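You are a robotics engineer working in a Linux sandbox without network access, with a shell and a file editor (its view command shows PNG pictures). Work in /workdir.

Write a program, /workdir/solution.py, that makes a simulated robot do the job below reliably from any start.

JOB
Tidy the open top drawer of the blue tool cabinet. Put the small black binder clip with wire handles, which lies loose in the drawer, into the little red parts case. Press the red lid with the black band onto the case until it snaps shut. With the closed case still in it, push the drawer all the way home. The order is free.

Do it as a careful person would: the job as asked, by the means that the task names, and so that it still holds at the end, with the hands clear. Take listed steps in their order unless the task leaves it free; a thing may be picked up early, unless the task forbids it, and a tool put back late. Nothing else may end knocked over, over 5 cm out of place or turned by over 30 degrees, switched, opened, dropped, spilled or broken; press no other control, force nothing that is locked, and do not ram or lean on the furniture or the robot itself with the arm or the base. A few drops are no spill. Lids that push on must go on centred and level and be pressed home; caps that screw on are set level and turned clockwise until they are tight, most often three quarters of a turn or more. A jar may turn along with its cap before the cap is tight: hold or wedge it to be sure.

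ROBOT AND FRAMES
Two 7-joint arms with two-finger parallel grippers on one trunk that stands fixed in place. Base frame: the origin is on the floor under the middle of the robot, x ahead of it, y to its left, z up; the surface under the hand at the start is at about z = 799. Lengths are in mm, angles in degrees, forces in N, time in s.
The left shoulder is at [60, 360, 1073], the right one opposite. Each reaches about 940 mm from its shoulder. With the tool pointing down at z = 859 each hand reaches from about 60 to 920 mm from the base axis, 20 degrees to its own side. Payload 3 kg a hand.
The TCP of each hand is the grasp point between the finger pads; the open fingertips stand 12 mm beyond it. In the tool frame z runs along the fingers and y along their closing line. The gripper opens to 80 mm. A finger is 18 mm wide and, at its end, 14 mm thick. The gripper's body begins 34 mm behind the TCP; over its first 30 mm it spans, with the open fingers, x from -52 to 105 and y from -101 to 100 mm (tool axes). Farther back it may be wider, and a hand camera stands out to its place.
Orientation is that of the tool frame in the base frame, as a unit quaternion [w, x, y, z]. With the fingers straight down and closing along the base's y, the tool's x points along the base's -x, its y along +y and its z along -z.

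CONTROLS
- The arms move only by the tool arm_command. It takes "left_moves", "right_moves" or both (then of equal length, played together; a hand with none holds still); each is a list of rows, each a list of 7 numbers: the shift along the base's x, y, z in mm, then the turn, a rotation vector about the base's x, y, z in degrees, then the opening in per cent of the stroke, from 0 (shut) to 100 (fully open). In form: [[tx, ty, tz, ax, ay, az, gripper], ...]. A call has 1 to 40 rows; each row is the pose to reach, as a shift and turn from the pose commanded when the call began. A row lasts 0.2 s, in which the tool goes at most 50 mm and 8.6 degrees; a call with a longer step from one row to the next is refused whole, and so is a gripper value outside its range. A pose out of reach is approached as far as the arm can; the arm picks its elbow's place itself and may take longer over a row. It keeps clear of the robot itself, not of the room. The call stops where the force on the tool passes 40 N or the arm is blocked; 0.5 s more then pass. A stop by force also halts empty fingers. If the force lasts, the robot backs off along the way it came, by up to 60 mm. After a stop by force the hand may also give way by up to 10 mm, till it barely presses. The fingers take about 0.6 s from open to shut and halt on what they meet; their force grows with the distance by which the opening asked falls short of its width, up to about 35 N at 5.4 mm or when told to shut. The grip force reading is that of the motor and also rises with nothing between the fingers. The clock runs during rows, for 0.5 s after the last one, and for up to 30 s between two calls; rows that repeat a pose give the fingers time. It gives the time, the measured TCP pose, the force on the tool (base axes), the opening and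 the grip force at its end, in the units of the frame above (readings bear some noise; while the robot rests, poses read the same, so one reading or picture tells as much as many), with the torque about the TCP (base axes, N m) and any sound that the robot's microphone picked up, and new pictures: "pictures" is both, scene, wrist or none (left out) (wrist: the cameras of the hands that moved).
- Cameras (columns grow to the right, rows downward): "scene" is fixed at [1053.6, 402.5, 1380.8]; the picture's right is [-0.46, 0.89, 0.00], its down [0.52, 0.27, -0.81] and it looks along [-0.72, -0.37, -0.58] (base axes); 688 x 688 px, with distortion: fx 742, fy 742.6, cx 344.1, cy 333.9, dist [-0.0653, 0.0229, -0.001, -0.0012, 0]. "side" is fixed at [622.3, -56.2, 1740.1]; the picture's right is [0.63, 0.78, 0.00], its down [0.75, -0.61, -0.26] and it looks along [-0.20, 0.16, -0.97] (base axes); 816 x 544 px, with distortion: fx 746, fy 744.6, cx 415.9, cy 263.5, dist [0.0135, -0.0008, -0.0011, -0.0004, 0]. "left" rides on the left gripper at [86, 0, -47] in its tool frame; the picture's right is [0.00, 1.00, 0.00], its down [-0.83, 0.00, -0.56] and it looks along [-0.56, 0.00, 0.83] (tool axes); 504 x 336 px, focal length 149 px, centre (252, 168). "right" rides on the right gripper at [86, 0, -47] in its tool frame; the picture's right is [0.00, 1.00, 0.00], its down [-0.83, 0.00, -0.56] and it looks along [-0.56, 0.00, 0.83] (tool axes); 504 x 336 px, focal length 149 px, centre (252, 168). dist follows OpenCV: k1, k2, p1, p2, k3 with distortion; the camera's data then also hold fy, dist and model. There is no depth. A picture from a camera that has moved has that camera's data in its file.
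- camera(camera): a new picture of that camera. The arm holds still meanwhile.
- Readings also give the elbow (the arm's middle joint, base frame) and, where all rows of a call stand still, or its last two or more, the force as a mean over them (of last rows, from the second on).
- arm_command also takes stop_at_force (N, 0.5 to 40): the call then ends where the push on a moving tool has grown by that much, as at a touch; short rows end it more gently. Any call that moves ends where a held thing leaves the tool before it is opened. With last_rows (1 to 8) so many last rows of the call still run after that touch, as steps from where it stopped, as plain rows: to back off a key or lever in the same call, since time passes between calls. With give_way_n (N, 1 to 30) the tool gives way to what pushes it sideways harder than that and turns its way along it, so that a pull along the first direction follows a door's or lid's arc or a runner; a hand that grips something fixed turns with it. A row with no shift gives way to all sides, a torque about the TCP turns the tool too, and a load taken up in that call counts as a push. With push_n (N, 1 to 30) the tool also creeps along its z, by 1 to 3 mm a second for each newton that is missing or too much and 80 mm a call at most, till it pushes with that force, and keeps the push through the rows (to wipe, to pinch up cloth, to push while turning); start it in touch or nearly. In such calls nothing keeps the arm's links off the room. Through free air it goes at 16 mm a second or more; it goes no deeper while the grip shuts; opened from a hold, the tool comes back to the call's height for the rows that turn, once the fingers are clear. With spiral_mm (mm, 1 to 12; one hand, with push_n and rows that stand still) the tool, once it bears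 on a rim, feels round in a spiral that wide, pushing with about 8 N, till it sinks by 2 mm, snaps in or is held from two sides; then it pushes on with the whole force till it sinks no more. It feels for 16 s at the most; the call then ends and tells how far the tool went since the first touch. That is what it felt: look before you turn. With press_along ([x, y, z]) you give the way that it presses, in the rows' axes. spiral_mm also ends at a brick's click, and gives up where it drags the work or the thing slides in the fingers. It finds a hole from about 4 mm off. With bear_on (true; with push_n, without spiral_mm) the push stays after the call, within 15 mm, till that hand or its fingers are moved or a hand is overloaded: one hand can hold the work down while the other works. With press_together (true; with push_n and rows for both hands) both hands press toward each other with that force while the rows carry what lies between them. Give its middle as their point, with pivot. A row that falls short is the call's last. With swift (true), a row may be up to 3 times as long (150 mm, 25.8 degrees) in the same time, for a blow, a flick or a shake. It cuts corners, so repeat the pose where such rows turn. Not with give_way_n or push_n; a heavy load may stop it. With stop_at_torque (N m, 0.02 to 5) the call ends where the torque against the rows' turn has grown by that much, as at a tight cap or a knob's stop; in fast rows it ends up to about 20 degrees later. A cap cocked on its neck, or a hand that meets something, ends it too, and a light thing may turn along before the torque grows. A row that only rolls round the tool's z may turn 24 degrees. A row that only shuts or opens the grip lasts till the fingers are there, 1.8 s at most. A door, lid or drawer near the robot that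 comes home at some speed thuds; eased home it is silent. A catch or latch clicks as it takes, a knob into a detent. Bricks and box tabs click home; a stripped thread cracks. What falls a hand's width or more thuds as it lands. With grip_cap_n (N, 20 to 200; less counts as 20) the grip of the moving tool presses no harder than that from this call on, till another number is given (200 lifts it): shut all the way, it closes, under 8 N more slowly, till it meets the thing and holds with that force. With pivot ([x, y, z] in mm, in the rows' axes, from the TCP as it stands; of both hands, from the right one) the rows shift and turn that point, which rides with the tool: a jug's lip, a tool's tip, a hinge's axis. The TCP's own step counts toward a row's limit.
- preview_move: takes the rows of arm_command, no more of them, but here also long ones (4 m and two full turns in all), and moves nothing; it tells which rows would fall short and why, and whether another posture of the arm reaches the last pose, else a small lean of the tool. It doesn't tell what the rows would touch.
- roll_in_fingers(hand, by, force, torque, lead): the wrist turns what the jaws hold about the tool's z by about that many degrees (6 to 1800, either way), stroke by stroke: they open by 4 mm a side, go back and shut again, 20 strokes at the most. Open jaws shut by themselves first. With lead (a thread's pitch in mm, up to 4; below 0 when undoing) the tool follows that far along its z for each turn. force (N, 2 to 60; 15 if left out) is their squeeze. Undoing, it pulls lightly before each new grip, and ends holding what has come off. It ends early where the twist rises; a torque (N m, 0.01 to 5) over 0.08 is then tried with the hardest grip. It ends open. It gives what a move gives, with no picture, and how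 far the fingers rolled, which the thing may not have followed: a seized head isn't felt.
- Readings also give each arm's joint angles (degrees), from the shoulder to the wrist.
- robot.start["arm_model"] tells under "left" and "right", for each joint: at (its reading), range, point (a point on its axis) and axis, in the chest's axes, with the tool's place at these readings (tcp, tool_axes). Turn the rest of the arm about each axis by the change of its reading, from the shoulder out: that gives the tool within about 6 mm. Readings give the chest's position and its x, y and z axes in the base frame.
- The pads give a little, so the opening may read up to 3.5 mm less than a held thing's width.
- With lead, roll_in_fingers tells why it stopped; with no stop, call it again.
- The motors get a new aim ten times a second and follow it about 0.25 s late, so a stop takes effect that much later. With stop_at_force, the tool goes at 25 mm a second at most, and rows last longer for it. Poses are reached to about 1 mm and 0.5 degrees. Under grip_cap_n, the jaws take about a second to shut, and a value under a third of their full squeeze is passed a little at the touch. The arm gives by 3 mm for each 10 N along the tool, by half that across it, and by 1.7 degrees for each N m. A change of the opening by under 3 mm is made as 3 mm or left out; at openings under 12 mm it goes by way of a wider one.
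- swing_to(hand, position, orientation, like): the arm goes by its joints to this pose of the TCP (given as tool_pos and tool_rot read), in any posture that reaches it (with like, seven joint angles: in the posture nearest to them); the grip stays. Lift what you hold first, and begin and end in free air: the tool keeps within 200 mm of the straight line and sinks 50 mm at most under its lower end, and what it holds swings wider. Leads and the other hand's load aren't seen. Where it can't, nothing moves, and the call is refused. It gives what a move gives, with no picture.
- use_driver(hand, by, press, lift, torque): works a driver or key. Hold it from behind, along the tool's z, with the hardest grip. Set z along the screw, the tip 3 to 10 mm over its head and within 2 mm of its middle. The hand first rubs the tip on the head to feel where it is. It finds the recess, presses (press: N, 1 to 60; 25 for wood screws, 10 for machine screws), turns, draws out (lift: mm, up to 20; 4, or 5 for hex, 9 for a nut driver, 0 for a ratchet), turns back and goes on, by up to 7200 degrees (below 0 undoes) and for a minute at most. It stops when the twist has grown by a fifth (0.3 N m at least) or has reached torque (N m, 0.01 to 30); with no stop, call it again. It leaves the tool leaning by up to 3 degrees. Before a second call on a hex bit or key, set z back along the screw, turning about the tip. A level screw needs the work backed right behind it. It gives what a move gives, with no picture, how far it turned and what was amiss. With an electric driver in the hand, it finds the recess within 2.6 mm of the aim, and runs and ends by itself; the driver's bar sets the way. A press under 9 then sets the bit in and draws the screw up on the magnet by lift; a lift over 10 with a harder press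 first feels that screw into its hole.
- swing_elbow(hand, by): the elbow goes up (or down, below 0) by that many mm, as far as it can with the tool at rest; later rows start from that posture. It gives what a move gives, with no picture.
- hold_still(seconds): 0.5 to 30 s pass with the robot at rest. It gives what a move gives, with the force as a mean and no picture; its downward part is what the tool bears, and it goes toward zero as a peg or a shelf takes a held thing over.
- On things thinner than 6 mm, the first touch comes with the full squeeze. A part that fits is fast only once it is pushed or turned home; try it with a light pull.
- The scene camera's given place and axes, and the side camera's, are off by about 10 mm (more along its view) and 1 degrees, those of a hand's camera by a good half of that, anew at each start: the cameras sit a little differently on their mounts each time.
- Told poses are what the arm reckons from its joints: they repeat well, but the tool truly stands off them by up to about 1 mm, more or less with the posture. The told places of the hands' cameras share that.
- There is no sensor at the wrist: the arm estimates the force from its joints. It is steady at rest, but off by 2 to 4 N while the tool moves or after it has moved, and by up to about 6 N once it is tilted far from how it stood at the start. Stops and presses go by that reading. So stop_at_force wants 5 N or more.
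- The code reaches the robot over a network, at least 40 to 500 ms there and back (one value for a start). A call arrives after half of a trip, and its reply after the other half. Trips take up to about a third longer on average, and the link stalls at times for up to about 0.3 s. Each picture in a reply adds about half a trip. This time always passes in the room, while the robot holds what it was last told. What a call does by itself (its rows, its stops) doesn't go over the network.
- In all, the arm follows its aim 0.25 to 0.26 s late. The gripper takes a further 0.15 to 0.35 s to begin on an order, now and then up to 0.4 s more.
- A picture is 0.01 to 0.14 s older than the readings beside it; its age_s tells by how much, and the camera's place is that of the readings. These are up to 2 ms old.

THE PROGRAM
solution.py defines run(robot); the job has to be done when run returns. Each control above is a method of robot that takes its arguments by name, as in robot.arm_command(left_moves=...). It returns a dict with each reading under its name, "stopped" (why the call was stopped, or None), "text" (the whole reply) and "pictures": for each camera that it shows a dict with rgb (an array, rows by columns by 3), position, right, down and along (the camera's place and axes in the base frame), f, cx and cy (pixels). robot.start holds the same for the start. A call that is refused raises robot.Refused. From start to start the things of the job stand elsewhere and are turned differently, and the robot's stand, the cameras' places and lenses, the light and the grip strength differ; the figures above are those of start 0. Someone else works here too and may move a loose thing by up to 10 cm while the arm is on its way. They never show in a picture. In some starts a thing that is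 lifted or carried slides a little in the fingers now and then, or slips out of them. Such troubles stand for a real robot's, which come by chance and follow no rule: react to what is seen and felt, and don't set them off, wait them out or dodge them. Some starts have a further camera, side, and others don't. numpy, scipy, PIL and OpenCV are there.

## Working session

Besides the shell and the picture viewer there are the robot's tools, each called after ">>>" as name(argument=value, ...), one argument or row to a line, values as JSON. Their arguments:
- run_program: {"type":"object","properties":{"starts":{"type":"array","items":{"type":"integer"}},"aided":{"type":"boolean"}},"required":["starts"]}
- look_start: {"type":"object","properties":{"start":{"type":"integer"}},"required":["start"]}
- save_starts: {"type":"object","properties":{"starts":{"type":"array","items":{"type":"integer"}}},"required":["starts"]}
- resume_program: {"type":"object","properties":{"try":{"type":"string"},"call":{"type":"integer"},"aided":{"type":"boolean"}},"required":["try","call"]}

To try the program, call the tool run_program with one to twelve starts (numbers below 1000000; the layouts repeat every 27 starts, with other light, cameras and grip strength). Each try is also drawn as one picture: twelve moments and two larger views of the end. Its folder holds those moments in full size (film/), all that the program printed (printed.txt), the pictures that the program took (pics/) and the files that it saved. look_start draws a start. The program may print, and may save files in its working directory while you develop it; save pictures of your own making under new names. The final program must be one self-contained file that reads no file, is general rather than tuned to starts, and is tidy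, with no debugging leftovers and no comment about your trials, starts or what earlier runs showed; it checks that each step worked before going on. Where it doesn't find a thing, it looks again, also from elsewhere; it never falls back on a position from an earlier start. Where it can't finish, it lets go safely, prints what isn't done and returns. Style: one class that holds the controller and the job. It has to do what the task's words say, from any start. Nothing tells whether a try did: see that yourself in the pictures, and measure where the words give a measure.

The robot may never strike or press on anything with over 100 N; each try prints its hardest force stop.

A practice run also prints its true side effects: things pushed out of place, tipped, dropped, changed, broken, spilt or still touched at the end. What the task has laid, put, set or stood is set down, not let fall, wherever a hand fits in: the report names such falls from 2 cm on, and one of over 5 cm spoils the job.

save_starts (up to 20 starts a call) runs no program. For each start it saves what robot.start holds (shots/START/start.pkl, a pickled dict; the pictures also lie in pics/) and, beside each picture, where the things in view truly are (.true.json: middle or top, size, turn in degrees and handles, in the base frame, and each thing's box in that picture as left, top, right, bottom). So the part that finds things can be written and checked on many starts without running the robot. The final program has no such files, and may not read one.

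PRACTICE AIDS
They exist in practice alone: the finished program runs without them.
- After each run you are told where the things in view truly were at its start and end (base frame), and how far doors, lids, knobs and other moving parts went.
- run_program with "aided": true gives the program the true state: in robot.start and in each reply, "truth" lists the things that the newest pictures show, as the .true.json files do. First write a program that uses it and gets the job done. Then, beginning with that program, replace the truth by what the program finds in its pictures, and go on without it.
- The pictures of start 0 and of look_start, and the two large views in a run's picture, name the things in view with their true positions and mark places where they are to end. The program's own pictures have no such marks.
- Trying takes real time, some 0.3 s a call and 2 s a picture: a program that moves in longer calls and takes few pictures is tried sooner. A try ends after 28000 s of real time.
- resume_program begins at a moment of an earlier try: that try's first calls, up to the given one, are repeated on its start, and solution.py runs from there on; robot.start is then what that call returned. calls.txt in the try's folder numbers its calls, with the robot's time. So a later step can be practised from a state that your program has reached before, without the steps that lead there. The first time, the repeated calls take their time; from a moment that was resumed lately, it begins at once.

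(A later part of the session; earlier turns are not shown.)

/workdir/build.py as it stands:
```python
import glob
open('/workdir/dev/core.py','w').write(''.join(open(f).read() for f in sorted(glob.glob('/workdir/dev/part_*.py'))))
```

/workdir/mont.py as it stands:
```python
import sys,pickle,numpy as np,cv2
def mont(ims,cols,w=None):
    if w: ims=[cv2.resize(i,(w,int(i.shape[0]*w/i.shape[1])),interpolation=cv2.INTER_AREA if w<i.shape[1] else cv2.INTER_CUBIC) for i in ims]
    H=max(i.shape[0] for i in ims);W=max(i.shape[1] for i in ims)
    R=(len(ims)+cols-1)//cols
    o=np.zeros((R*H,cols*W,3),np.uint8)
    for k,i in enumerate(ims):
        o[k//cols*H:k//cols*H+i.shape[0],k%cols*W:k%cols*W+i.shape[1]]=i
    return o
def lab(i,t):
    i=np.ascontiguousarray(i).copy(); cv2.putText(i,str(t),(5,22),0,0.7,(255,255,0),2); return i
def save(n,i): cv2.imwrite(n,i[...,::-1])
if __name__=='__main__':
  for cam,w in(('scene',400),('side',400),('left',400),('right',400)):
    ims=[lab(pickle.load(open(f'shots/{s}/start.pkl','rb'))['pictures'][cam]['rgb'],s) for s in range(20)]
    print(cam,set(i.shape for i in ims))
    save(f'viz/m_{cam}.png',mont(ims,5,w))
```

```bash
cd /workdir; sed -n 341,700p dev/part_3_job.py
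```

```text
    def withdraw(self, hand, height=55.0):
        """Lift the hand clear of the things on the floor, by the roomier of two ways."""
        arm = self.arms[hand]
        goals = [self.raised(arm.pose, height), arm.pose - np.r_[height * self.tool_axes(arm.pose)[:, 2], 0, 0, 0]]
        rooms = self.hand_room(goals, arm.opening, boxes=self.furniture())
        self.move(hand, goals[int(rooms[0] < min(rooms[1], self.MARGIN))], 15)

    def roomy_places(self, away_from):
        """Places for the case at which the lid can be put on, those nearest to its home first."""
        home = self.home_of_case()
        places = np.array([home + np.r_[self.turned((du, dv, 0), self.drawer[3]), turn] for du, dv, turn in product(
            range(-168, 169, 12), range(-240, 241, 12), (0, -10, 10, -20, 20))])
        u, v, _ = self.into_frame(self.drawer, places[:, :3]).T
        cost = np.linalg.norm(places[:, :2] - home[:2], axis=1) + 1.2 * abs(places[:, 3] - home[3])
        inside = (abs(u - self.face / 2) < 105) & (abs(v) < 230)
        if away_from is not None:
            now = np.linalg.norm((self.things["case"] - away_from)[:2])
            inside &= np.linalg.norm((places - away_from)[:, :2], axis=1) > now + 60
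        places = places[inside][np.argsort(cost[inside])]
        places = places[self.room_for("case", places) > 24]
        grips = [grip for hand in self.HANDS for grip in islice(self.plan_grips("lid", (hand,)), 2)]
        tried = []
        for place in places:
            if len(tried) < 25 and all(abs(place - other).max() > 18 for other in tried):
                hands = self.hands_with_room(place)
                tried += [place] if hands else []
                with self.supposing("case", place):
                    fits = any(self.plan_delivery("lid", grip, self.things["lid"]) for grip in grips if grip.hand in hands)
                if fits:
                    yield place

    def hands_with_room(self, case):
        """The hands that would have ample room and reach over the case at this place."""
        top = self.from_frame(case, (0, 0, self.RIM + 3))
        poses = np.array([self.tip_pose(top, case[3] + flip, pitch) for flip in (0, 180) for pitch in (0, 10, 20, -10)])
        roomy = poses[self.hand_room(poses, 66, boxes=self.furniture()) > 12]
        return [hand for hand in self.HANDS if any(self.aimed(hand, pose)[1] < 20 for pose in roomy)]

    def carry_case(self, places, costs):
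        """Set the case down at the cheapest of the places that a hand can bring it to. Tells whether there was one."""
        start = self.things["case"]
        places = [np.r_[place[:3], start[3] + self.wrap(place[3] - start[3], 180)] for place in places]
        plans = [(grip, self.plan_set_down("case", grip, start, places, costs))
                 for grip in islice(self.plan_grips("case"), 6 if places else 0)]
        grips = sorted(((grip.cost / 2 + plan.cost, grip) for grip, plan in plans if plan), key=lambda entry: entry[0])
        if grips:
            grip = grips[0][1]
            plan = self.plan_set_down("case", grip, self.pick_up("case", grip, 22), places, costs)
            if plan is None:
                raise RuntimeError("there is no way to set the case down")
            self.set_down(plan)
        return bool(grips)

    def shift_case(self, away_from=None):
        """Set the case down where the lid can be put on; if it cannot be gripped, hook it out first."""
        places = list(islice(self.roomy_places(away_from), 5))
        if not self.carry_case(places, 15 * np.arange(len(places))):
            self.hook_case()

    def hook_case(self):
        """Draw the case toward open floor with the shut fingertips inside it."""
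        case = self.things["case"]
        for shift in self.free_shifts("case"):
            way = np.r_[shift * (min(np.linalg.norm(shift), 50) + 18) / np.linalg.norm(shift), 0, 0, 0]
            options = [SimpleNamespace(pose=self.tip_pose(self.from_frame(case, (x, 0, 26)), self.drawer[3] + yaw, pitch),
                                       opening=0, onward=[way], cost=abs(x) + self.lean_cost(pitch))
                       for x, yaw, pitch in product((0, -20, 20), range(0, 360, 15), (0, 15, 30, -15))]
            plan = self.best(options, touch=("case",), rise=45, tries=12)
            if plan is not None:
                self.stroke("case", plan)
                return
        raise RuntimeError("there is no way to move the case to a place with more room")

    def home_of_case(self):
        return np.r_[self.from_frame(self.drawer, self.case_home[:3]), self.drawer[3] + self.case_home[3]]

    def return_case(self):
        """Bring the shut case back to where it stood at first: carried if a hand has room there, else drawn."""
        case, home = self.things["case"], self.home_of_case()
        home[:3] -= self.turned((self.JOLT, 0, 0), self.drawer[3])
        off, twist = np.linalg.norm((home - case)[:2]), abs(self.wrap(home[3] - case[3], 180))
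        self.done["case"] = bool(off < 35 and twist < 23)
        if self.done["case"]:
            return
        places = home + np.array(list(product(range(-96, 97, 8), range(-96, 97, 8), [0], (0, -9, 9, -18, 18))))
        places = places[self.room_for("case", places) > 4]
        gaps = np.linalg.norm((places - home)[:, :2], axis=1)
        costs = gaps + abs(places[:, 3] - home[3]) / 2
        near, nearer = gaps < 30, gaps < (off - 12 if twist < 23 else 96)
        ends = [home[:3] + self.turned((radius, 0, 0), bearing)
                for radius, bearings in ((0, [0]), (16, range(0, 360, 90)), (28, range(0, 360, 45))) for bearing in bearings]
        shifts = [end - case[:3] for end in ends if self.room_for("case", [np.r_[end, case[3]]])[0] > 4]
        if not (self.carry_case(places[near], costs[near]) or self.make_way("case")
                or twist < 23 and self.drag("case", self.presses("case", case), shifts)
                or self.carry_case(places[nearer], costs[nearer])):
            self.done["case"] = bool(off < 44 and twist < 28)
            if not self.done["case"]:
                raise RuntimeError("the case cannot be brought back to its place")

    @contextmanager
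    def supposing(self, name, place):
        """Plan for a while as if a thing stood at another place, or were away."""
        things = self.things
        self.things = {key: value for key, value in (things | {name: place}).items() if value is not None}
        try:
            yield
        finally:
            self.things = things

    # ------------------------------------------------------------------ the job

    def open_wider(self):
        """Draw the drawer further out, with the shut fingertips behind its front. Tells whether there was more to gain."""
        gain, slack = self.WIDEST - self.face, 10
        way = np.r_[self.turned((-gain - slack, 0, 0), self.drawer[3]), 0, 0, 0]
        options = [SimpleNamespace(pose=np.r_[self.from_frame(self.drawer, (self.FINGER_HALF_WIDTH + slack, v, 908)),
                                              self.drawer[3] + yaw, 0, 0], opening=0, cost=abs(v) / 10, onward=[way])
                   for v, yaw in product(range(-240, 241, 60), (0, 180))]
        plan = self.best(options, touch=("front wall", "panel", "handle"), rise=55) if gain > 15 else None
        if plan is None:
            return False
        self.approach(plan)
        self.set_grip(plan.hand, 0)
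        self.move(plan.hand, plan.pose, 15, stop_at_force=8)
        self.slide(plan.hand, plan.pose + way, 3, stop_at_force=25)
        self.note_slide(slack - np.linalg.norm((self.measured(plan.hand) - plan.pose)[:2]))
        self.move(plan.hand, self.arms[plan.hand].pose - way * slack / (gain + slack))
        self.withdraw(plan.hand)
        self.look_around()
        return True

    def make_way(self, *names):
        """Open the drawer wider if one of these things lies near the cabinet. Tells whether it did."""
        rearmost = max(self.into_frame(self.drawer, self.things[name][:3])[0] for name in names)
        return rearmost > self.face - 90 and self.open_wider()

    def prepare_case(self):
        """See to it that the lid can be taken and brought to the case. Gives that grip, if it can."""
        grip = self.plan_transfer("lid")
        if grip is None and not self.make_way("lid", "case"):
            if next(self.plan_grips("lid"), None) is None:
                self.draw_out("lid")
            else:
                self.shift_case()
        return grip

    def stow_clip(self):
        if self.prepare_case() is None:
            return
        grip = self.plan_transfer("clip") if self.stance == "lying" else None
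        if grip is None:
            if not self.make_way("clip", "case"):
                self.draw_out("clip") if self.stance == "lying" else self.lay_down()
            return
        plan, _ = self.bring_to_case("clip", grip, self.pick_up("clip", grip, 55))
        self.move(grip.hand, plan.hover, 15)
        self.slide(grip.hand, plan.pose, stop_at_force=6)
        if self.measured(grip.hand)[2] - plan.pose[2] > 5:
            self.move(grip.hand, plan.hover, 15)
            raise RuntimeError("the clip does not go into the case")
        self.let_go(grip.hand, plan.opening, (plan.hover - plan.pose) * 1.5)

    def fit_lid(self):
        grip = self.prepare_case()
        if grip is None:
            return
        hand = grip.hand
        place = self.pick_up("lid", grip, 55 if self.things["lid"][2] == self.FLOOR else 28)
        early = 0
        for nudge in ((0, 0), (0, 0), (2, 0), (-2, 0), (0, 2), (0, -2)):
            plan, view = self.bring_to_case("lid", grip, place)
            seat = self.seat_pose(view, hand, grip, place) + np.r_[self.turned((*nudge, 0), plan.pose[3]), 0, 0, 0]
            if not self.lower_lid(hand, seat):
                early += 1
            elif self.press_home(hand):
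                self.snapped = True
                self.let_go(hand, plan.opening, (plan.hover - plan.pose) * 1.5)
                return
            self.move(hand, self.raised(self.arms[hand].pose, 28), 10)
            if early == 2:
                self.stance, self.done["clip"] = "jammed", False
                raise RuntimeError("something sticks out of the case")
        raise RuntimeError("the lid does not snap on")

    def check_lid(self):
        """After the snap: see that the lid sits on the case, which from then on counts as one thing with it."""
        self.find("lid", self.close_views(self.things["case"][:3] + (0, 0, self.RIM), 1, 8))
        if self.things["lid"][2] > self.FLOOR:
            self.things["case"] = self.things.pop("lid") - (0, 0, self.RIM, 0)
            self.size["case"] = np.add(self.SIZE["lid"], (0, 0, self.RIM))
            self.done["lid"] = True
        self.snapped = False

    def lower_lid(self, hand, seat):
        """Lower the lid until it touches. Tells whether it came down as far as its seat."""
        arm = self.arms[hand]
        near = self.raised(seat, 5)
        self.move(hand, self.raised(seat, 22), 15)
        self.sounds.clear()
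        if self.slide(hand, near, 3, stop_at_force=6):
            self.slide(hand, arm.pose + near - self.measured(hand))
            self.slide(hand, self.raised(arm.pose, -14), 2, stop_at_force=5)
        return self.measured(hand)[2] < near[2]

    def press_home(self, hand):
        """Press the lid harder step by step. Tells whether it snapped."""
        arm, touch = self.arms[hand], self.measured(hand)
        for _ in range(10):
            drift = np.r_[(self.measured(hand) - touch)[:2], 0, 0, 0, 0]
            if not self.slide(hand, self.raised(arm.pose - drift, -3), 1.5, rest=2) or self.heard("snap"):
                break
        self.slide(hand, self.raised(self.measured(hand), 0.5), 5)
        return self.heard("snap")

    def plan_push(self, stroke, travel):
        """A plan for pushing the drawer's handle, with the lean that the hand takes on before it nears the oven."""
        front = self.DRAWER["handle"][0][0]
        cabinet = {name: box for name, box in self.furniture().items() if name in self.CABINET}
        options = [SimpleNamespace(pose=np.r_[self.from_frame(self.drawer, (front - 32, v, 921)),
                                              self.drawer[3] + yaw, sign * first, 0],
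                                   lean=np.r_[0, 0, 0, 0, sign * (last - first), 0], opening=0,
                                   cost=abs(v) / 8 + abs(last - 22) + abs(last - first) / 2 + yaw / 12)
                   for v, (yaw, sign), (first, last) in product(
                       range(-240, 241, 80), ((0, -1), (180, 1)),
                       ((22, 22), (15, 15), (32, 32), (0, 22), (0, 15), (-15, 15), (-15, 22)))]
        for plan in self.plans(options, rise=50, tries=120):
            path = self.between([plan.pose, plan.pose + stroke * 40, plan.pose + plan.lean + stroke * max(travel / 2, 41),
                                 plan.pose + plan.lean + stroke * (travel + 22)])
            track = self.follow(plan.hand, self.joints(plan.hand),
                                np.vstack([self.between([self.arms[plan.hand].pose, *plan.stops, plan.pose]), path]))
            if (track is not None and self.hand_room(path, 0, boxes=cabinet).min() > self.MARGIN
                    and self.arm_room(plan.hand, track[-len(path):], cabinet).min() > self.ARM_MARGIN):
                return plan
        raise RuntimeError("no hand can push the drawer home")

    def shut_drawer(self):
        """Push the drawer home by its handle, after a last look at the case."""
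        stroke = np.r_[self.turned((1, 0, 0), self.drawer[3]), 0, 0, 0]
        travel = self.face - self.DRAWER["panel"][0][0]
        plan = self.plan_push(stroke, travel)
        hand, leaning = plan.hand, plan.pose + plan.lean
        self.approach(plan)
        self.move(hand, plan.pose, 15)
        self.done["case"] = False
        self.check_red_things(self.look_around())
        self.done["case"] = True
        lead = (self.finger_balls(0, 1)[:, :3] @ self.tool_axes(leaning).T @ stroke[:3]).max() + 2
        home = leaning + stroke * (travel + 32 - lead)
        for goal, step in ((plan.pose + stroke * 40, 5), (leaning + stroke * travel / 2, 12),
                           (home - stroke * 45, 12), (home - stroke * 8, 4)):
            if (goal - self.arms[hand].pose) @ stroke > 0 and (home - goal) @ stroke > 7 and not self.slide(hand, goal, step):
                break
        self.slide(hand, home + stroke * 5, 2, stop_at_force=10)
        short = (home - self.measured(hand)) @ stroke
        self.move(hand, self.arms[hand].pose - stroke * 60, 15)
        self.note_slide(travel - max(short, 0))
        self.things.clear()
        self.done["drawer"] = bool(short < 4)

    def free_hands(self):
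        """Put down whatever is still held, and lift the hands clear of the loose things."""
        for hand, arm in self.arms.items():
            if arm.load is not None:
                self.note(self.robot.hold_still(seconds=1))
                if self.gap(hand) > 0.7:
                    self.put_down(*self.held)
                arm.load = None
            if arm.pose[2] < self.FLOOR + 60:
                self.withdraw(hand, self.FLOOR + 70 - arm.pose[2])

    def take_stock(self):
        """Find again whatever has been handled, or has moved."""
        if self.snapped:
            self.check_lid()
        if "case" not in self.things and not self.done["case"]:
            self.find("case")
        if "lid" not in self.things and not self.done["lid"]:
            self.find("lid")
        if "clip" not in self.things and not self.done["clip"]:
            if self.stance == "jammed":
                self.sweep("case", 70, -2)
                self.sweep("case", -70, 2)
            if not (self.lifted and self.look_into_case()):
                self.find("clip")

    def step(self):
        """Do the next thing that the job needs."""
        if self.case_home is None:
            self.survey()
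        self.free_hands()
        self.take_stock()
        if not self.done["clip"]:
            if "clip" in self.things:
                self.stow_clip()
        elif not self.done["lid"]:
            self.fit_lid()
        elif not self.done["case"]:
            self.return_case()
        else:
            self.shut_drawer()

    def give_up(self):
        """Let go of whatever is held and take the hands away, as far as that can be done."""
        with suppress(RuntimeError, self.robot.Refused):
            self.free_hands()
            for hand in self.HANDS:
                self.park(hand)

    def run(self):
        setbacks = Counter()
        for _ in range(50):
            try:
                self.step()
            except (RuntimeError, self.robot.Refused) as setback:
                print("Setback:", setback)
                setbacks[str(setback)] += 1
            if self.done["drawer"] or max(setbacks.values(), default=0) > 4:
                break
        if not self.done["drawer"]:
            self.give_up()
        undone = [words for key, words in self.GOALS.items() if not self.done[key]]
        print("Not done: " + ", ".join(undone) if undone else "The job is done.")


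def run(robot):
    DrawerTidier(robot).run()
```

```bash
cd /workdir; cat dev/aided.py; cat dev/exp_drop.py; cat ed.py; cat fake.py; cat show.sh; cat t7.py; cat t44.py; ls runs | tail -30; du -sh runs; df -h /workdir
```

```text
import sys,pickle,time,traceback
from core import *
np.set_printoptions(precision=1,suppress=True,linewidth=160,legacy='1.25')
NAMES={'binder clip':'clip','red fuse case':'case','fuse case lid':'lid'}
STATES={}
class Rec:
    """records all replies"""
    def __init__(s,robot):
        s.r=robot; s.start=robot.start; s.Refused=robot.Refused; s.T={}; s.log=[]; s.rec('start',{},robot.start)
    def rec(s,n,k,r):
        for t in r.get('truth') or []: s.T[t['name']]=t
        s.log.append((n,k,r,dict(s.T)))
        for l in r['text'].split('\n'):
            if 'leant' in l or l.startswith('heard'): print('   [%d] !!'%(len(s.log)-1),l)
        if r.get('stopped') and 'as was asked' not in r['stopped']: print('   [%d] !!'%(len(s.log)-1),r['stopped'][:130])
        return r
    def __getattr__(s,n): return lambda **k: s.rec(n,k,getattr(s.r,n)(**k))
class Logged(DrawerTidier):
    """the real controller; truth (if any) is only printed"""
    def where(s,p): return np.r_[s.into_frame(s.drawer,p[:3]),s.wrap(p[3]-s.drawer[3]),p[4:]]
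    def say(s,*a): print('[%d t=%.0f]'%(len(s.robot.log)-1,s.reading['time']),*a)
    def err(s,name,p):
        t=s.robot.T.get([k for k,v in NAMES.items() if v==name][0])
        if t is None or p is None: return ''
        return 'err %s z%d tilt %d'%(np.r_[p[:2]-t['centre'][:2],s.wrap(p[3]-t['yaw'],360 if name=='clip' else 180)].round().astype(int),t['foot_top_z'][0],t['tilt'])
    def survey(s):
        super().survey(); s.say('surveyed',s.drawer,round(s.face),len(s.marks),'home',s.case_home)
    def find_drawer(s,v):
        super().find_drawer(v); s.say('drawer',s.drawer,round(s.face))
    def look(s,cam):
        f=s.face; v=super().look(cam)
        if f!=s.face: s.say('DRAWER SLID',round(f-s.face,1))
        return v
    def sight(s,name,views):
        s.last=None; r=super().sight(name,views); s.say('found' if r else 'NOT FOUND',name,s.where(s.things[name])[[0,1,3]] if r else '',s.stance if name=='clip' else '',s.last,s.err(name,s.things.get(name))); return r
    def examine_clip(s,views,frame,half,loose=True):
        R=[(*s.locate_clip(views,frame,half,st,loose=loose),st) for st in (s.STANCES if s.touched else ['lying'])]; s.last=' '.join('%.2f'%r[0] for r in R)
        return max(R,key=lambda r:r[0])
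    def locate_red(s,*a):
        r=super().locate_red(*a); s.last='%.2f'%r[0]; return r
    def locate_clip(s,*a,**k):
        r=super().locate_clip(*a,**k); s.sc=getattr(s,'sc',[])[-1:]+['%.2f'%r[0]]; s.last=s.sc; return r
    def doubt(s,name):
        s.say('DOUBT',name,s.last,s.err(name,s.things[name])); return super().doubt(name)
    def confirm(s,name,view):
        p=super().confirm(name,view); s.say('  conf',name,s.last,s.err(name,p)); return p
    def look_into_case(s):
        s.last=None; r=super().look_into_case(); s.say('in case',r,s.stance,s.last,s.robot.T.get('binder clip',{}).get('foot_top_z','')); return r
    def pick_up(s,name,grip,*a):
        s.say('pick',name,grip.hand,s.where(grip.pose),'w',grip.width); return super().pick_up(name,grip,*a)
    def close_in(s,name,plan):
        if hasattr(plan,'onward'): s.say(('stroke' if not hasattr(plan,'pinch') else 'drag' if plan.pinch is None else 'pinch%d'%plan.pinch),name,s.where(s.things[name])[[0,1,3]],plan.hand,s.where(plan.pose),'open',plan.opening,'by',s.turned(plan.onward[0][:3],-s.drawer[3]))
        return super().close_in(name,plan)
    def seat_pose(s,view,hand,grip,place):
        p=super().seat_pose(view,hand,grip,place); q=s.carried(grip.pose,place,s.things['case']+(0,0,40,0)); s.say('  seat',s.where(p),'vs blind',s.turned((p-q)[:3],-p[3])); return p
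    def lower_lid(s,hand,seat):
        r=super().lower_lid(hand,seat); s.seat=seat
        if not r: s.say('  EARLY',(s.measured(hand)-seat)[:3])
        return r
    def press_home(s,hand):
        r=super().press_home(hand); s.say('  pressed',r,(s.measured(hand)-s.seat)[:3]); return r
    def set_down(s,plan):
        s.say('set down',s.where(plan.pose)); return super().set_down(plan)
    def open_wider(s):
        r=super().open_wider(); s.say('OPEN WIDER',r,round(s.face),s.robot.T.get('top tool cabinet drawer',{}).get('now')); return r
    def step(s):
        import copy
        d={k:v for k,v in vars(s).items() if k not in('robot','reading')}
        STATES[len(s.robot.log)-1]=copy.deepcopy(d)|{'reading':{k:v for k,v in s.reading.items() if k!='pictures'}}
        return super().step()
    def sweep(s,*a):
        r=super().sweep(*a); s.say('SWEEP',*a,r); return r
    def slide_off(s,p):
        s.say('SLIDE OFF',s.last,s.err('lid',p)); return super().slide_off(p)
    def shut_drawer(s):
        s.say('shut'); return super().shut_drawer()
def dump(log):
    for n,k,r,T in log:
        for p in (r.get('pictures') or {}).values():
            if 'rgb' in p and len(log)>1: p['jpg']=cv2.imencode('.webp',p['rgb'],[cv2.IMWRITE_WEBP_QUALITY,101])[1]
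    L=[(n,k,r|{'pictures':{c:{a:b for a,b in p.items() if a!='rgb'} for c,p in (r.get('pictures') or {}).items()}},T) for n,k,r,T in log]
    pickle.dump(L,open('log.pkl','wb'))
def undump(run):
    L=pickle.load(open(f'/workdir/runs/{run}/log.pkl','rb'))
    for n,k,r,T in L:
        for p in (r.get('pictures') or {}).values():
            if 'jpg' in p: p['rgb']=cv2.imdecode(p.pop('jpg'),1)
    return L
def go(robot,cls=Logged,resume=None):
    import contextlib
    rec=Rec(robot); t0=time.process_time()
    with open('log.txt','w',buffering=1) as f, contextlib.redirect_stdout(f):
        try:
            if resume:
                rec.start=undump(resume[0])[0][2]
            c=cls(rec)
            if resume:
                vars(c).update(pickle.load(open(f'/workdir/runs/{resume[0]}/states.pkl','rb'))[resume[1]])
            c.run()
        except Exception: traceback.print_exc(file=sys.stdout)
    T=open('log.txt').read()
    print(T.strip().split('\n')[-1][:150],'| setbacks',T.count('Setback'),'leant',T.count('leant'),'cpu %.0f s'%(time.process_time()-t0))
    dump(rec.log); pickle.dump(STATES,open('states.pkl','wb'))
from aided import *
class Drop(Logged):
    """lets the held thing fall at given places near the case, then leaves the recovery to the controller"""
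    NAME='lid'; DROPS=[]
    def bring_to_case(s,name,grip,place):
        if name!=s.NAME: return super().bring_to_case(name,grip,place)
        if not s.DROPS: raise KeyboardInterrupt
        ref,x,y,yaw,h=s.DROPS.pop(0); case=s.things[ref]; opts=[]
        for sx,flip in product((1,-1),(0,180)):
            to=np.r_[s.from_frame(case,(sx*x,sx*y,h)),case[3]+yaw+flip]
            u,v,_=s.into_frame(s.drawer,to[:3])
            opts.append(SimpleNamespace(pose=s.carried(grip.pose,place,to),opening=grip.opening,cost=abs(u-150)/2+abs(v)/4))
        plan=s.best(opts,hands=(grip.hand,),load=s.arms[grip.hand].load)
        if plan is None: print('no drop plan'); return s.bring_to_case(name,grip,place)
        s.approach(plan); s.set_grip(grip.hand,grip.opening); s.note(s.robot.hold_still(seconds=1)); s.arms[grip.hand].load=None
        s.robot.camera(camera=grip.hand)
        t=s.robot.T[[k for k,v in NAMES.items() if v==name][0]]
        s.say('=== DROP',ref,x,y,yaw,h,'->',s.into_frame(case,t['centre'])[:2],t['foot_top_z'],'tilt',t['tilt'])
        s.count.clear()
        raise RuntimeError('dropped')
    def run(s):
        s.count=Counter(); 
        try:
            for _ in range(150):
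                try: s.step()
                except RuntimeError as e:
                    if str(e)!='dropped': print('Setback:',e)
                s.count['n']+=1
                if s.count['n']>8: print('STUCK'); break
                if s.NAME=='clip' and s.done['clip']: print('stowed'); break
        except KeyboardInterrupt: print('all drops done')
class Ed:
    def __init__(s,part): 
        import glob; s.p=glob.glob(f'/workdir/dev/*{part}*.py')[0]; s.s=open(s.p).read()
    def rep(s,a,b):
        assert s.s.count(a)==1,(s.s.count(a),a); s.s=s.s.replace(a,b); s.save(); return s
    def between(s,a,b,new):
        i=s.s.index(a); j=s.s.index(b,i); s.s=s.s[:i]+new+s.s[j:]; s.save(); return s
    def save(s): open(s.p,'w').write(s.s)
"""kinematic stand-in for offline planning tests"""
from t20 import *
class Offline(DrawerTidier):
    def slide(s,hand,goal,step=40.,rest=0,**k):
        arm=s.arms[hand]; j=s.joints(hand); P=s.between([arm.pose,goal],8,3); tr=s.follow(hand,j,np.vstack([P,[goal]*3]))
        if tr is None: raise RuntimeError('IK')
        r=dict(s.reading); r[hand+'_joint angles']=tr[-1]; r[hand+'_tool_pos']=goal[:3]; x,y,z,w=Rotation.from_matrix(s.tool_axes(goal)).as_quat(); r[hand+'_tool_rot']=[w,x,y,z]; r[hand+'_grip_width']=arm.opening; r['stopped']=None
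        s.reading=r; arm.pose=np.array(goal); arm.parked=False; return True
    def look(s,cam):
        p=s.measured(cam); return SimpleNamespace(position=p[:3]+s.tool_axes(p)@s.HAND_CAMERA)
def offline(k,cls=Offline):
    c0,S,t=st(k); c=cls(c0.robot); c.drawer=t['drawer'].copy(); c.face=t['face']
    for n in('case','lid','clip'): c.things[n]=t[n]*[1,1,0,1]+[0,0,799,0]
    c.case_home=np.r_[c.into_frame(c.drawer,c.things['case'][:3]),c.things['case'][3]-c.drawer[3]]
    list(c.tour()); return c
def at(c,u,v,yaw): return np.r_[c.from_frame(c.drawer,(u,v,799)),c.drawer[3]+yaw]

def restore(run,call,cls=Offline):
    r=R(); r.start=undump(run)[0][2]; c=cls(r); S=pickle.load(open(f'runs/{run}/states.pkl','rb'))
    vars(c).update(S[max(k for k in S if k<=call)]); return c
def from_log(run,call,cls=Offline):
    L=undump(run); r=R(); r.start=L[0][2]; c=cls(r)
    for n,k,x,T in L[:call+1]:
        if 'left_tool_pos' in x: c.reading=x
    t=truth(c,T); c.drawer,c.face=t['drawer'],t['face']
    for n in('case','lid','clip'): c.things[n]=t[n]
    for h,a in c.arms.items():
        a.pose=c.measured(h); a.pose=c.aimed(h,a.pose)[0]; a.opening=c.gap(h); a.parked=abs(a.pose[1])>440 and a.pose[2]>1100
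    return c
def where(c,p): return np.r_[c.into_frame(c.drawer,p[:3]),c.wrap(p[3]-c.drawer[3]),p[4:]]
#!/bin/bash
# show.sh RUN [lines] [extra filter]
for d in runs/$1_start*; do echo "== $d"; grep -v "heard\| conf \|\] shut\|\] drawer\|pressed True\| seat \|^{${3:+\\|$3}" $d/log.txt | sed 's/  */ /g; s/ 799\.//; s/ t=[0-9]*//; s/z799 tilt 0//' | cut -c1-140 | head -${2:-30}; done
import pickle,sys,numpy as np
sys.path.insert(0,'dev')
np.set_printoptions(precision=1,suppress=True,linewidth=200)
run,a,b=sys.argv[1],int(sys.argv[2]),int(sys.argv[3]); h=sys.argv[4] if len(sys.argv)>4 else 'left'
name=sys.argv[5] if len(sys.argv)>5 else 'binder clip'
L=pickle.load(open(f'runs/{run}/log.pkl','rb'))
for i in range(a,min(b+1,len(L))):
    n,k,r,T=L[i]; t=T.get(name,{})
    if n=='camera': print(i,'camera',k,t.get('centre'),t.get('yaw'),t.get('tilt')); continue
    kk={x:(y if not x.endswith('moves') else (len(y),np.round(y[-1],1).tolist())) for x,y in k.items()}
    print(i,n,kk,'\n    ->',np.array(r[h+'_tool_pos']),'F',np.array(r[h+'_contact_force']),'w',r[h+'_grip_width'],(r.get('stopped') or '')[:50],'|',t.get('centre'),t.get('yaw'),t.get('tilt'),t.get('foot_top_z'))
from ds import *
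run=sys.argv[1]; calls=list(map(int,sys.argv[2:]))
c,V=load(run)
ims=[img(v) for v in V if v.call in calls]
H=max(i.shape[0] for i in ims)
cv2.imwrite('viz/a.png',np.hstack([np.pad(i,((0,H-i.shape[0]),(0,0),(0,0))) for i in ims])[...,::-1])
print([(v.call,v.camera) for v in V if min(calls)-6<=v.call<=max(calls)+6])
022_start14
022_start16
022_start17
022_start18
022_start19
022_start32
022_start34
022_start37
023_start12
024_start12
025_start27
025_start28
025_start29
025_start30
025_start31
025_start33
025_start35
025_start39
025_start44
025_start46
025_start59
025_start61
026_start61
027_start33
028_start33
029_start33
030_start30
030_start33
030_start39
030_start46
1.9G	runs
Filesystem      Size  Used Avail Use% Mounted on
/dev/vda        252G  3.4G   78G   5% /
```

```bash
cd /workdir; cat ds.py; cat solution.py
```

```text
"""dataset helpers"""
import sys,pickle,glob,time; sys.path.insert(0,'/workdir/dev')
from aided import *
from mont import *
RUNS=['010_start0','011_start1','013_start2','010_start3','014_start31','013_start5','014_start33','013_start7','013_start8','013_start9','011_start10','014_start38','014_start39','014_start40','014_start41','011_start15','014_start43','013_start17','014_start45','011_start19']
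class R: pass
def truth(c,T):
    d=T['top tool cabinet drawer']; yaw=np.degrees(np.arctan2(-d['axis'][1],-d['axis'][0])); yaw=round(yaw/15)*15.
    o={'drawer':np.r_[np.array([*d['centre'][:2],0])+c.turned((-103,0,0),yaw),yaw],'face':d['now']-18.5}
    for k,n in NAMES.items():
        if k in T: o[n]=np.array([*T[k]['centre'][:2],T[k]['foot_top_z'][0],T[k]['yaw']]); o[n+'T']=T[k]
    return o
def load(run,cls=None):
    """controller + views (with .call, .truth)"""
    L=undump(run); r=R(); r.start=L[0][2]; c=(cls or DrawerTidier)(r); V=[]
    for i,(n,k,x,T) in enumerate(L):
        if 'left_tool_pos' in x: c.reading=x
        for cn,p in (x.get('pictures') or {}).items():
            v=c.view(cn,p); v.call=i; v.truth=truth(c,T) if T else None; v.reading=c.reading; V.append(v)
    c.reading=L[0][2]; c.L=L
    return c,V
def survey_views(run,V):
    import re
    n=[int(m) for m in re.findall(r'\[(\d+) t=\d+\] views',open((glob.glob(f'/workdir/runs/{run}/log.txt')+[f'/workdir/runs/{run}/printed.txt'])[0]).read())][-1]
    return [v for v in V if v.call<=n]
EDG=[(a,b) for a in range(8) for b in range(a+1,8) if bin(a^b).count('1')==1]
def draw_box(c,v,im,blk,col,s=1,blocks=None):
    o,A,lo,hi=blk; P=np.array(list(product(*zip(lo,hi))))@A.T+o
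    for a,b in EDG:
        q=np.linspace(P[a],P[b],max(int(np.linalg.norm(P[a]-P[b])/4),3)); ok=c.visible(v,q,blocks or []); px=(c.project(v,q)+.5)*s-.5
        for p in px[ok]: cv2.circle(im,tuple((p*16).round().astype(int)),8,col,-1,cv2.LINE_AA,4)
def img(v,s=1,g=0.7):
    im=(255*(v.rgb/255)**g).astype(np.uint8); return cv2.resize(im,None,fx=s,fy=s,interpolation=cv2.INTER_CUBIC)
def crop(c,v,P,half=40,out=300,g=0.55):
    u=c.project(v,np.asarray(P,float)); s=out/(2*half/c.pixel_size(v,np.asarray(P,float))); M=np.array([[s,0,out/2-s*u[0]],[0,s,out/2-s*u[1]]])
    im=cv2.warpAffine(v.rgb,M,(out,out),flags=cv2.INTER_CUBIC).clip(0,255)
    return (255*(im/255.)**g).astype(np.uint8),(lambda Q:c.project(v,Q)@M[:,:2].T+M[:,2])
def draw_clip(c,im,f,place,stance,col=(0,255,0)):
    for pts,d,_ in c.clip_lines(stance):
        for p in f(c.from_frame(place,pts)): cv2.circle(im,tuple((p*16).round().astype(int)),20,col,-1,cv2.LINE_AA,4)
import sys; sys.path.insert(0,'/workdir/dev')
import aided,exp_drop
class C(exp_drop.Drop):
    NAME='clip'
def run(robot):
    x=robot.start['truth']; y=[t for t in x if 'case' in t['name'] and 'lid' not in t['name']][0]['centre'][0]
    C.DROPS={471:[('lid',0,0,20,55),('lid',10,25,0,55),('case',0,38,0,55),('case',0,36,90,55),('case',52,0,90,55),('case',0,0,0,55),('case',0,0,0,55)],
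     697:[('lid',40,0,90,55),('lid',10,25,180,55),('case',0,42,180,55),('case',55,0,0,55),('case',10,25,90,55),('case',0,10,0,55)],
     529:[('lid',25,10,60,55),('case',30,34,120,55),('case',20,40,200,55),('case',45,0,0,55),('case',0,20,180,55),('case',30,10,40,55)],
     654:[('case',45,25,45,55),('case',0,30,0,55),('case',60,0,-90,55),('case',35,0,90,55),('case',0,0,10,55)]}[round(y)]
    aided.go(robot,C)
```

```bash
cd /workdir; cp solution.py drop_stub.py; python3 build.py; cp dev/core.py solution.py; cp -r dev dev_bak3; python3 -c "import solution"
```

```text
(no output)
```

>>> run_program(
  starts=[54,57,62],
)

```text
start 54: the program ran to its end; ended at 278 s after 147 calls; force stops 0; side effects: none; picture: runs/031_start54/film.png
truly, at the start (base frame, mm): binder clip middle [525.0, 198.0, 807.0], turned -166.0 degrees; red fuse case middle [736.0, 120.0, 819.0], turned -170.0 degrees; top tool cabinet drawer middle [531.0, 105.0, 841.0], slid to 330.0 (shut 0.0, open 375.0); lab oven heat dial middle [558.0, -148.0, 1032.0], turned to -0.0 degrees (shut 0.0, open 270.0); lab oven door middle [681.0, -49.0, 1315.0], turned to 0.0 degrees (shut 0.0, open 110.0); fuse case lid middle [445.0, -21.0, 806.0], turned 45.0 degrees
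truly, at the end (base frame, mm): red fuse case middle [970.0, -114.0, 819.0], turned -171.0 degrees; top tool cabinet drawer middle [764.0, -128.0, 841.0], slid to 0.0 (shut 0.0, open 375.0); lab oven heat dial middle [558.0, -148.0, 1032.0], turned to -0.0 degrees (shut 0.0, open 270.0); second tool cabinet drawer middle [764.0, -128.0, 694.0], slid to 0.0 (shut 0.0, open 375.0); fuse case lid middle [970.0, -114.0, 846.0], turned 9.0 degrees; lab oven door middle [681.0, -49.0, 1315.0], turned to 0.0 degrees (shut 0.0, open 110.0); third tool cabinet drawer middle [764.0, -128.0, 547.0], slid to 0.0 (shut 0.0, open 375.0)
truly, parts that move: top tool cabinet drawer slides from 0 (shut) to 375 (open) mm: 330 at the start, -0 to 367.5 on the way, 0 at the end; lab oven heat dial turns from 0 (shut) to 270 (open) degrees: -0 at the start, -0 to -0 on the way, -0 at the end; lab oven door turns from 0 (shut) to 110 (open) degrees: 0 at the start, 0 to 0 on the way, 0 at the end; second tool cabinet drawer slides from 0 (shut) to 375 (open) mm: 0 at the start, 0 to 0 on the way, 0 at the end; third tool cabinet drawer slides from 0 (shut) to 375 (open) mm: 0 at the start, 0 to 0 on the way, 0 at the end
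Setback: the clip is no longer where it was
The job is done.

start 57: the program ran to its end; ended at 222 s after 118 calls; force stops 0; side effects: none; picture: runs/031_start57/film.png
truly, at the start (base frame, mm): binder clip middle [451.0, 55.0, 807.0], turned -51.0 degrees; red fuse case middle [529.0, 86.0, 819.0], turned 90.0 degrees; top tool cabinet drawer middle [501.0, 50.0, 841.0], slid to 330.0 (shut 0.0, open 375.0); lab oven heat dial middle [699.0, -110.0, 1032.0], turned to -0.0 degrees (shut 0.0, open 270.0); lab oven door middle [716.0, 47.0, 1315.0], turned to 0.0 degrees (shut 0.0, open 110.0); fuse case lid middle [530.0, -100.0, 806.0], turned 90.0 degrees
truly, at the end (base frame, mm): top tool cabinet drawer middle [831.0, 50.0, 841.0], slid to 0.0 (shut 0.0, open 375.0); lab oven heat dial middle [699.0, -110.0, 1032.0], turned to -0.0 degrees (shut 0.0, open 270.0); fuse case lid middle [870.0, 86.0, 846.0], turned 90.0 degrees; second tool cabinet drawer middle [831.0, 50.0, 694.0], slid to 0.0 (shut 0.0, open 375.0); lab oven door middle [716.0, 47.0, 1315.0], turned to 0.0 degrees (shut 0.0, open 110.0); third tool cabinet drawer middle [831.0, 50.0, 547.0], slid to 0.0 (shut 0.0, open 375.0)
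truly, parts that move: top tool cabinet drawer slides from 0 (shut) to 375 (open) mm: 330 at the start, -0 to 330 on the way, 0 at the end; lab oven heat dial turns from 0 (shut) to 270 (open) degrees: -0 at the start, -0 to -0 on the way, -0 at the end; lab oven door turns from 0 (shut) to 110 (open) degrees: 0 at the start, 0 to 0 on the way, 0 at the end; second tool cabinet drawer slides from 0 (shut) to 375 (open) mm: 0 at the start, 0 to 0 on the way, 0 at the end; third tool cabinet drawer slides from 0 (shut) to 375 (open) mm: 0 at the start, 0 to 0 on the way, 0 at the end
The job is done.

start 62: the program ran to its end; ended at 284 s after 158 calls; force stops 0; side effects: none; picture: runs/031_start62/film.png
truly, at the start (base frame, mm): binder clip middle [657.0, 65.0, 807.0], turned 111.0 degrees; red fuse case middle [548.0, 142.0, 819.0], turned -147.0 degrees; top tool cabinet drawer middle [551.0, -100.0, 841.0], slid to 330.0 (shut 0.0, open 375.0); lab oven heat dial middle [749.0, -260.0, 1032.0], turned to 0.0 degrees (shut 0.0, open 270.0); lab oven door middle [766.0, -103.0, 1315.0], turned to 0.0 degrees (shut 0.0, open 110.0); fuse case lid middle [580.0, -250.0, 806.0], turned 90.0 degrees
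truly, at the end (base frame, mm): red fuse case middle [898.0, 118.0, 819.0], turned -138.0 degrees; top tool cabinet drawer middle [881.0, -100.0, 841.0], slid to 0.0 (shut 0.0, open 375.0); lab oven heat dial middle [749.0, -260.0, 1032.0], turned to 0.0 degrees (shut 0.0, open 270.0); second tool cabinet drawer middle [881.0, -100.0, 694.0], slid to 0.0 (shut 0.0, open 375.0); fuse case lid middle [898.0, 118.0, 846.0], turned -138.0 degrees; lab oven door middle [766.0, -103.0, 1315.0], turned to 0.0 degrees (shut 0.0, open 110.0); third tool cabinet drawer middle [881.0, -100.0, 547.0], slid to 0.0 (shut 0.0, open 375.0)
truly, parts that move: top tool cabinet drawer slides from 0 (shut) to 375 (open) mm: 330 at the start, -0 to 330 on the way, 0 at the end; lab oven heat dial turns from 0 (shut) to 270 (open) degrees: 0 at the start, 0 to 0 on the way, 0 at the end; lab oven door turns from 0 (shut) to 110 (open) degrees: 0 at the start, 0 to 0 on the way, 0 at the end; second tool cabinet drawer slides from 0 (shut) to 375 (open) mm: 0 at the start, 0 to 0 on the way, 0 at the end; third tool cabinet drawer slides from 0 (shut) to 375 (open) mm: 0 at the start, 0 to 0 on the way, 0 at the end
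Setback: the case does not lie where it was expected
Setback: the left hand was stopped: stopped in row 3 (left hand): the held thing left the tool; the commanded pose is now the measured one
The job is done.
```

View /workdir/runs/031_start62/film.png

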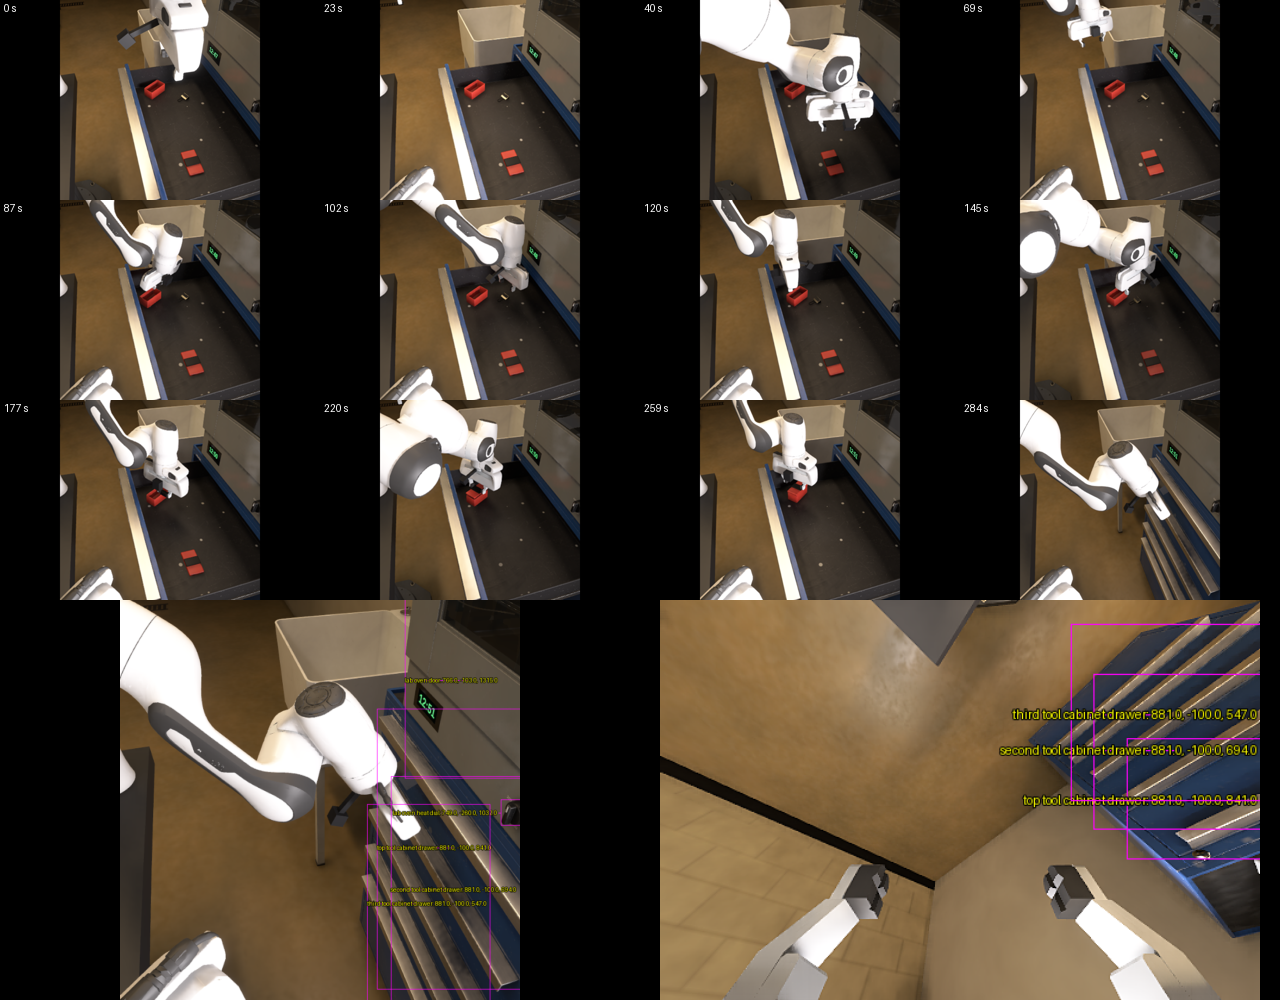

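```bash
cd /workdir; ls runs/031_start62 runs/031_start62/pics | head -80; tail -80 runs/031_start62/calls.txt | cut -c1-170
```

```text
runs/031_start62:
calls.txt
film
film.png
pics
printed.txt
solution.py

runs/031_start62/pics:
000_left.json
000_left.png
000_right.json
000_right.png
000_scene.json
000_scene.png
000_side.json
000_side.png
004_left.json
004_left.png
006_left.json
006_left.png
008_left.json
008_left.png
011_left.json
011_left.png
013_left.json
013_left.png
018_right.json
018_right.png
022_right.json
022_right.png
025_right.json
025_right.png
028_right.json
028_right.png
030_right.json
030_right.png
033_right.json
033_right.png
035_right.json
035_right.png
038_right.json
038_right.png
044_left.json
044_left.png
048_left.json
048_left.png
051_left.json
051_left.png
053_left.json
053_left.png
056_left.json
056_left.png
065_scene.json
065_scene.png
066_left.json
066_left.png
067_side.json
067_side.png
069_left.json
069_left.png
072_left.json
072_left.png
074_left.json
074_left.png
083_left.json
083_left.png
085_left.json
085_left.png
086_scene.json
086_scene.png
087_left.json
087_left.png
088_side.json
088_side.png
090_left.json
090_left.png
093_left.json
093_left.png
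100_right.json
79 144.5 s arm_command
80 144.6 s camera
81 152.1 s arm_command
82 154.8 s arm_command
83 160.2 s arm_command
84 164.0 s arm_command
85 164.0 s camera
86 165.7 s arm_command
87 165.8 s camera
88 168.0 s arm_command
89 169.6 s arm_command
90 171.2 s arm_command
91 176.5 s arm_command
92 176.6 s camera
93 178.3 s arm_command
94 180.0 s arm_command
95 181.4 s arm_command
96 182.6 s arm_command
97 185.4 s arm_command
98 186.6 s arm_command
99 186.7 s camera
100 190.6 s arm_command
101 190.7 s camera
102 197.4 s arm_command
103 199.3 s arm_command
104 203.1 s arm_command
105 205.0 s arm_command
106 205.1 s camera
107 206.2 s arm_command
108 206.3 s camera
109 208.2 s arm_command
110 209.7 s arm_command
111 211.3 s arm_command
112 216.4 s arm_command
113 216.5 s camera
114 218.2 s arm_command
115 220.0 s arm_command
116 220.7 s arm_command
117 222.0 s arm_command
118 223.4 s arm_command
119 224.9 s arm_command
120 226.5 s arm_command
121 227.6 s arm_command
122 229.1 s arm_command
123 230.3 s arm_command
124 234.1 s arm_command
125 234.2 s camera
126 235.3 s arm_command
127 235.4 s camera
128 240.6 s arm_command
129 245.9 s arm_command
130 247.6 s arm_command
131 247.7 s camera
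132 249.0 s arm_command
133 249.1 s camera
134 250.9 s arm_command
135 252.5 s arm_command
136 253.5 s arm_command
137 254.5 s arm_command
138 256.0 s arm_command
139 257.4 s arm_command
140 258.7 s arm_command
141 258.8 s camera
142 259.0 s camera
143 259.1 s camera
144 261.1 s arm_command
145 262.3 s arm_command
146 262.4 s camera
147 267.2 s arm_command
148 268.0 s arm_command
149 269.4 s arm_command
150 269.4 s camera
151 269.6 s camera
152 269.8 s camera
153 272.3 s arm_command
154 275.1 s arm_command
155 278.0 s arm_command
156 280.6 s arm_command
157 282.6 s arm_command
158 284.2 s arm_command
```

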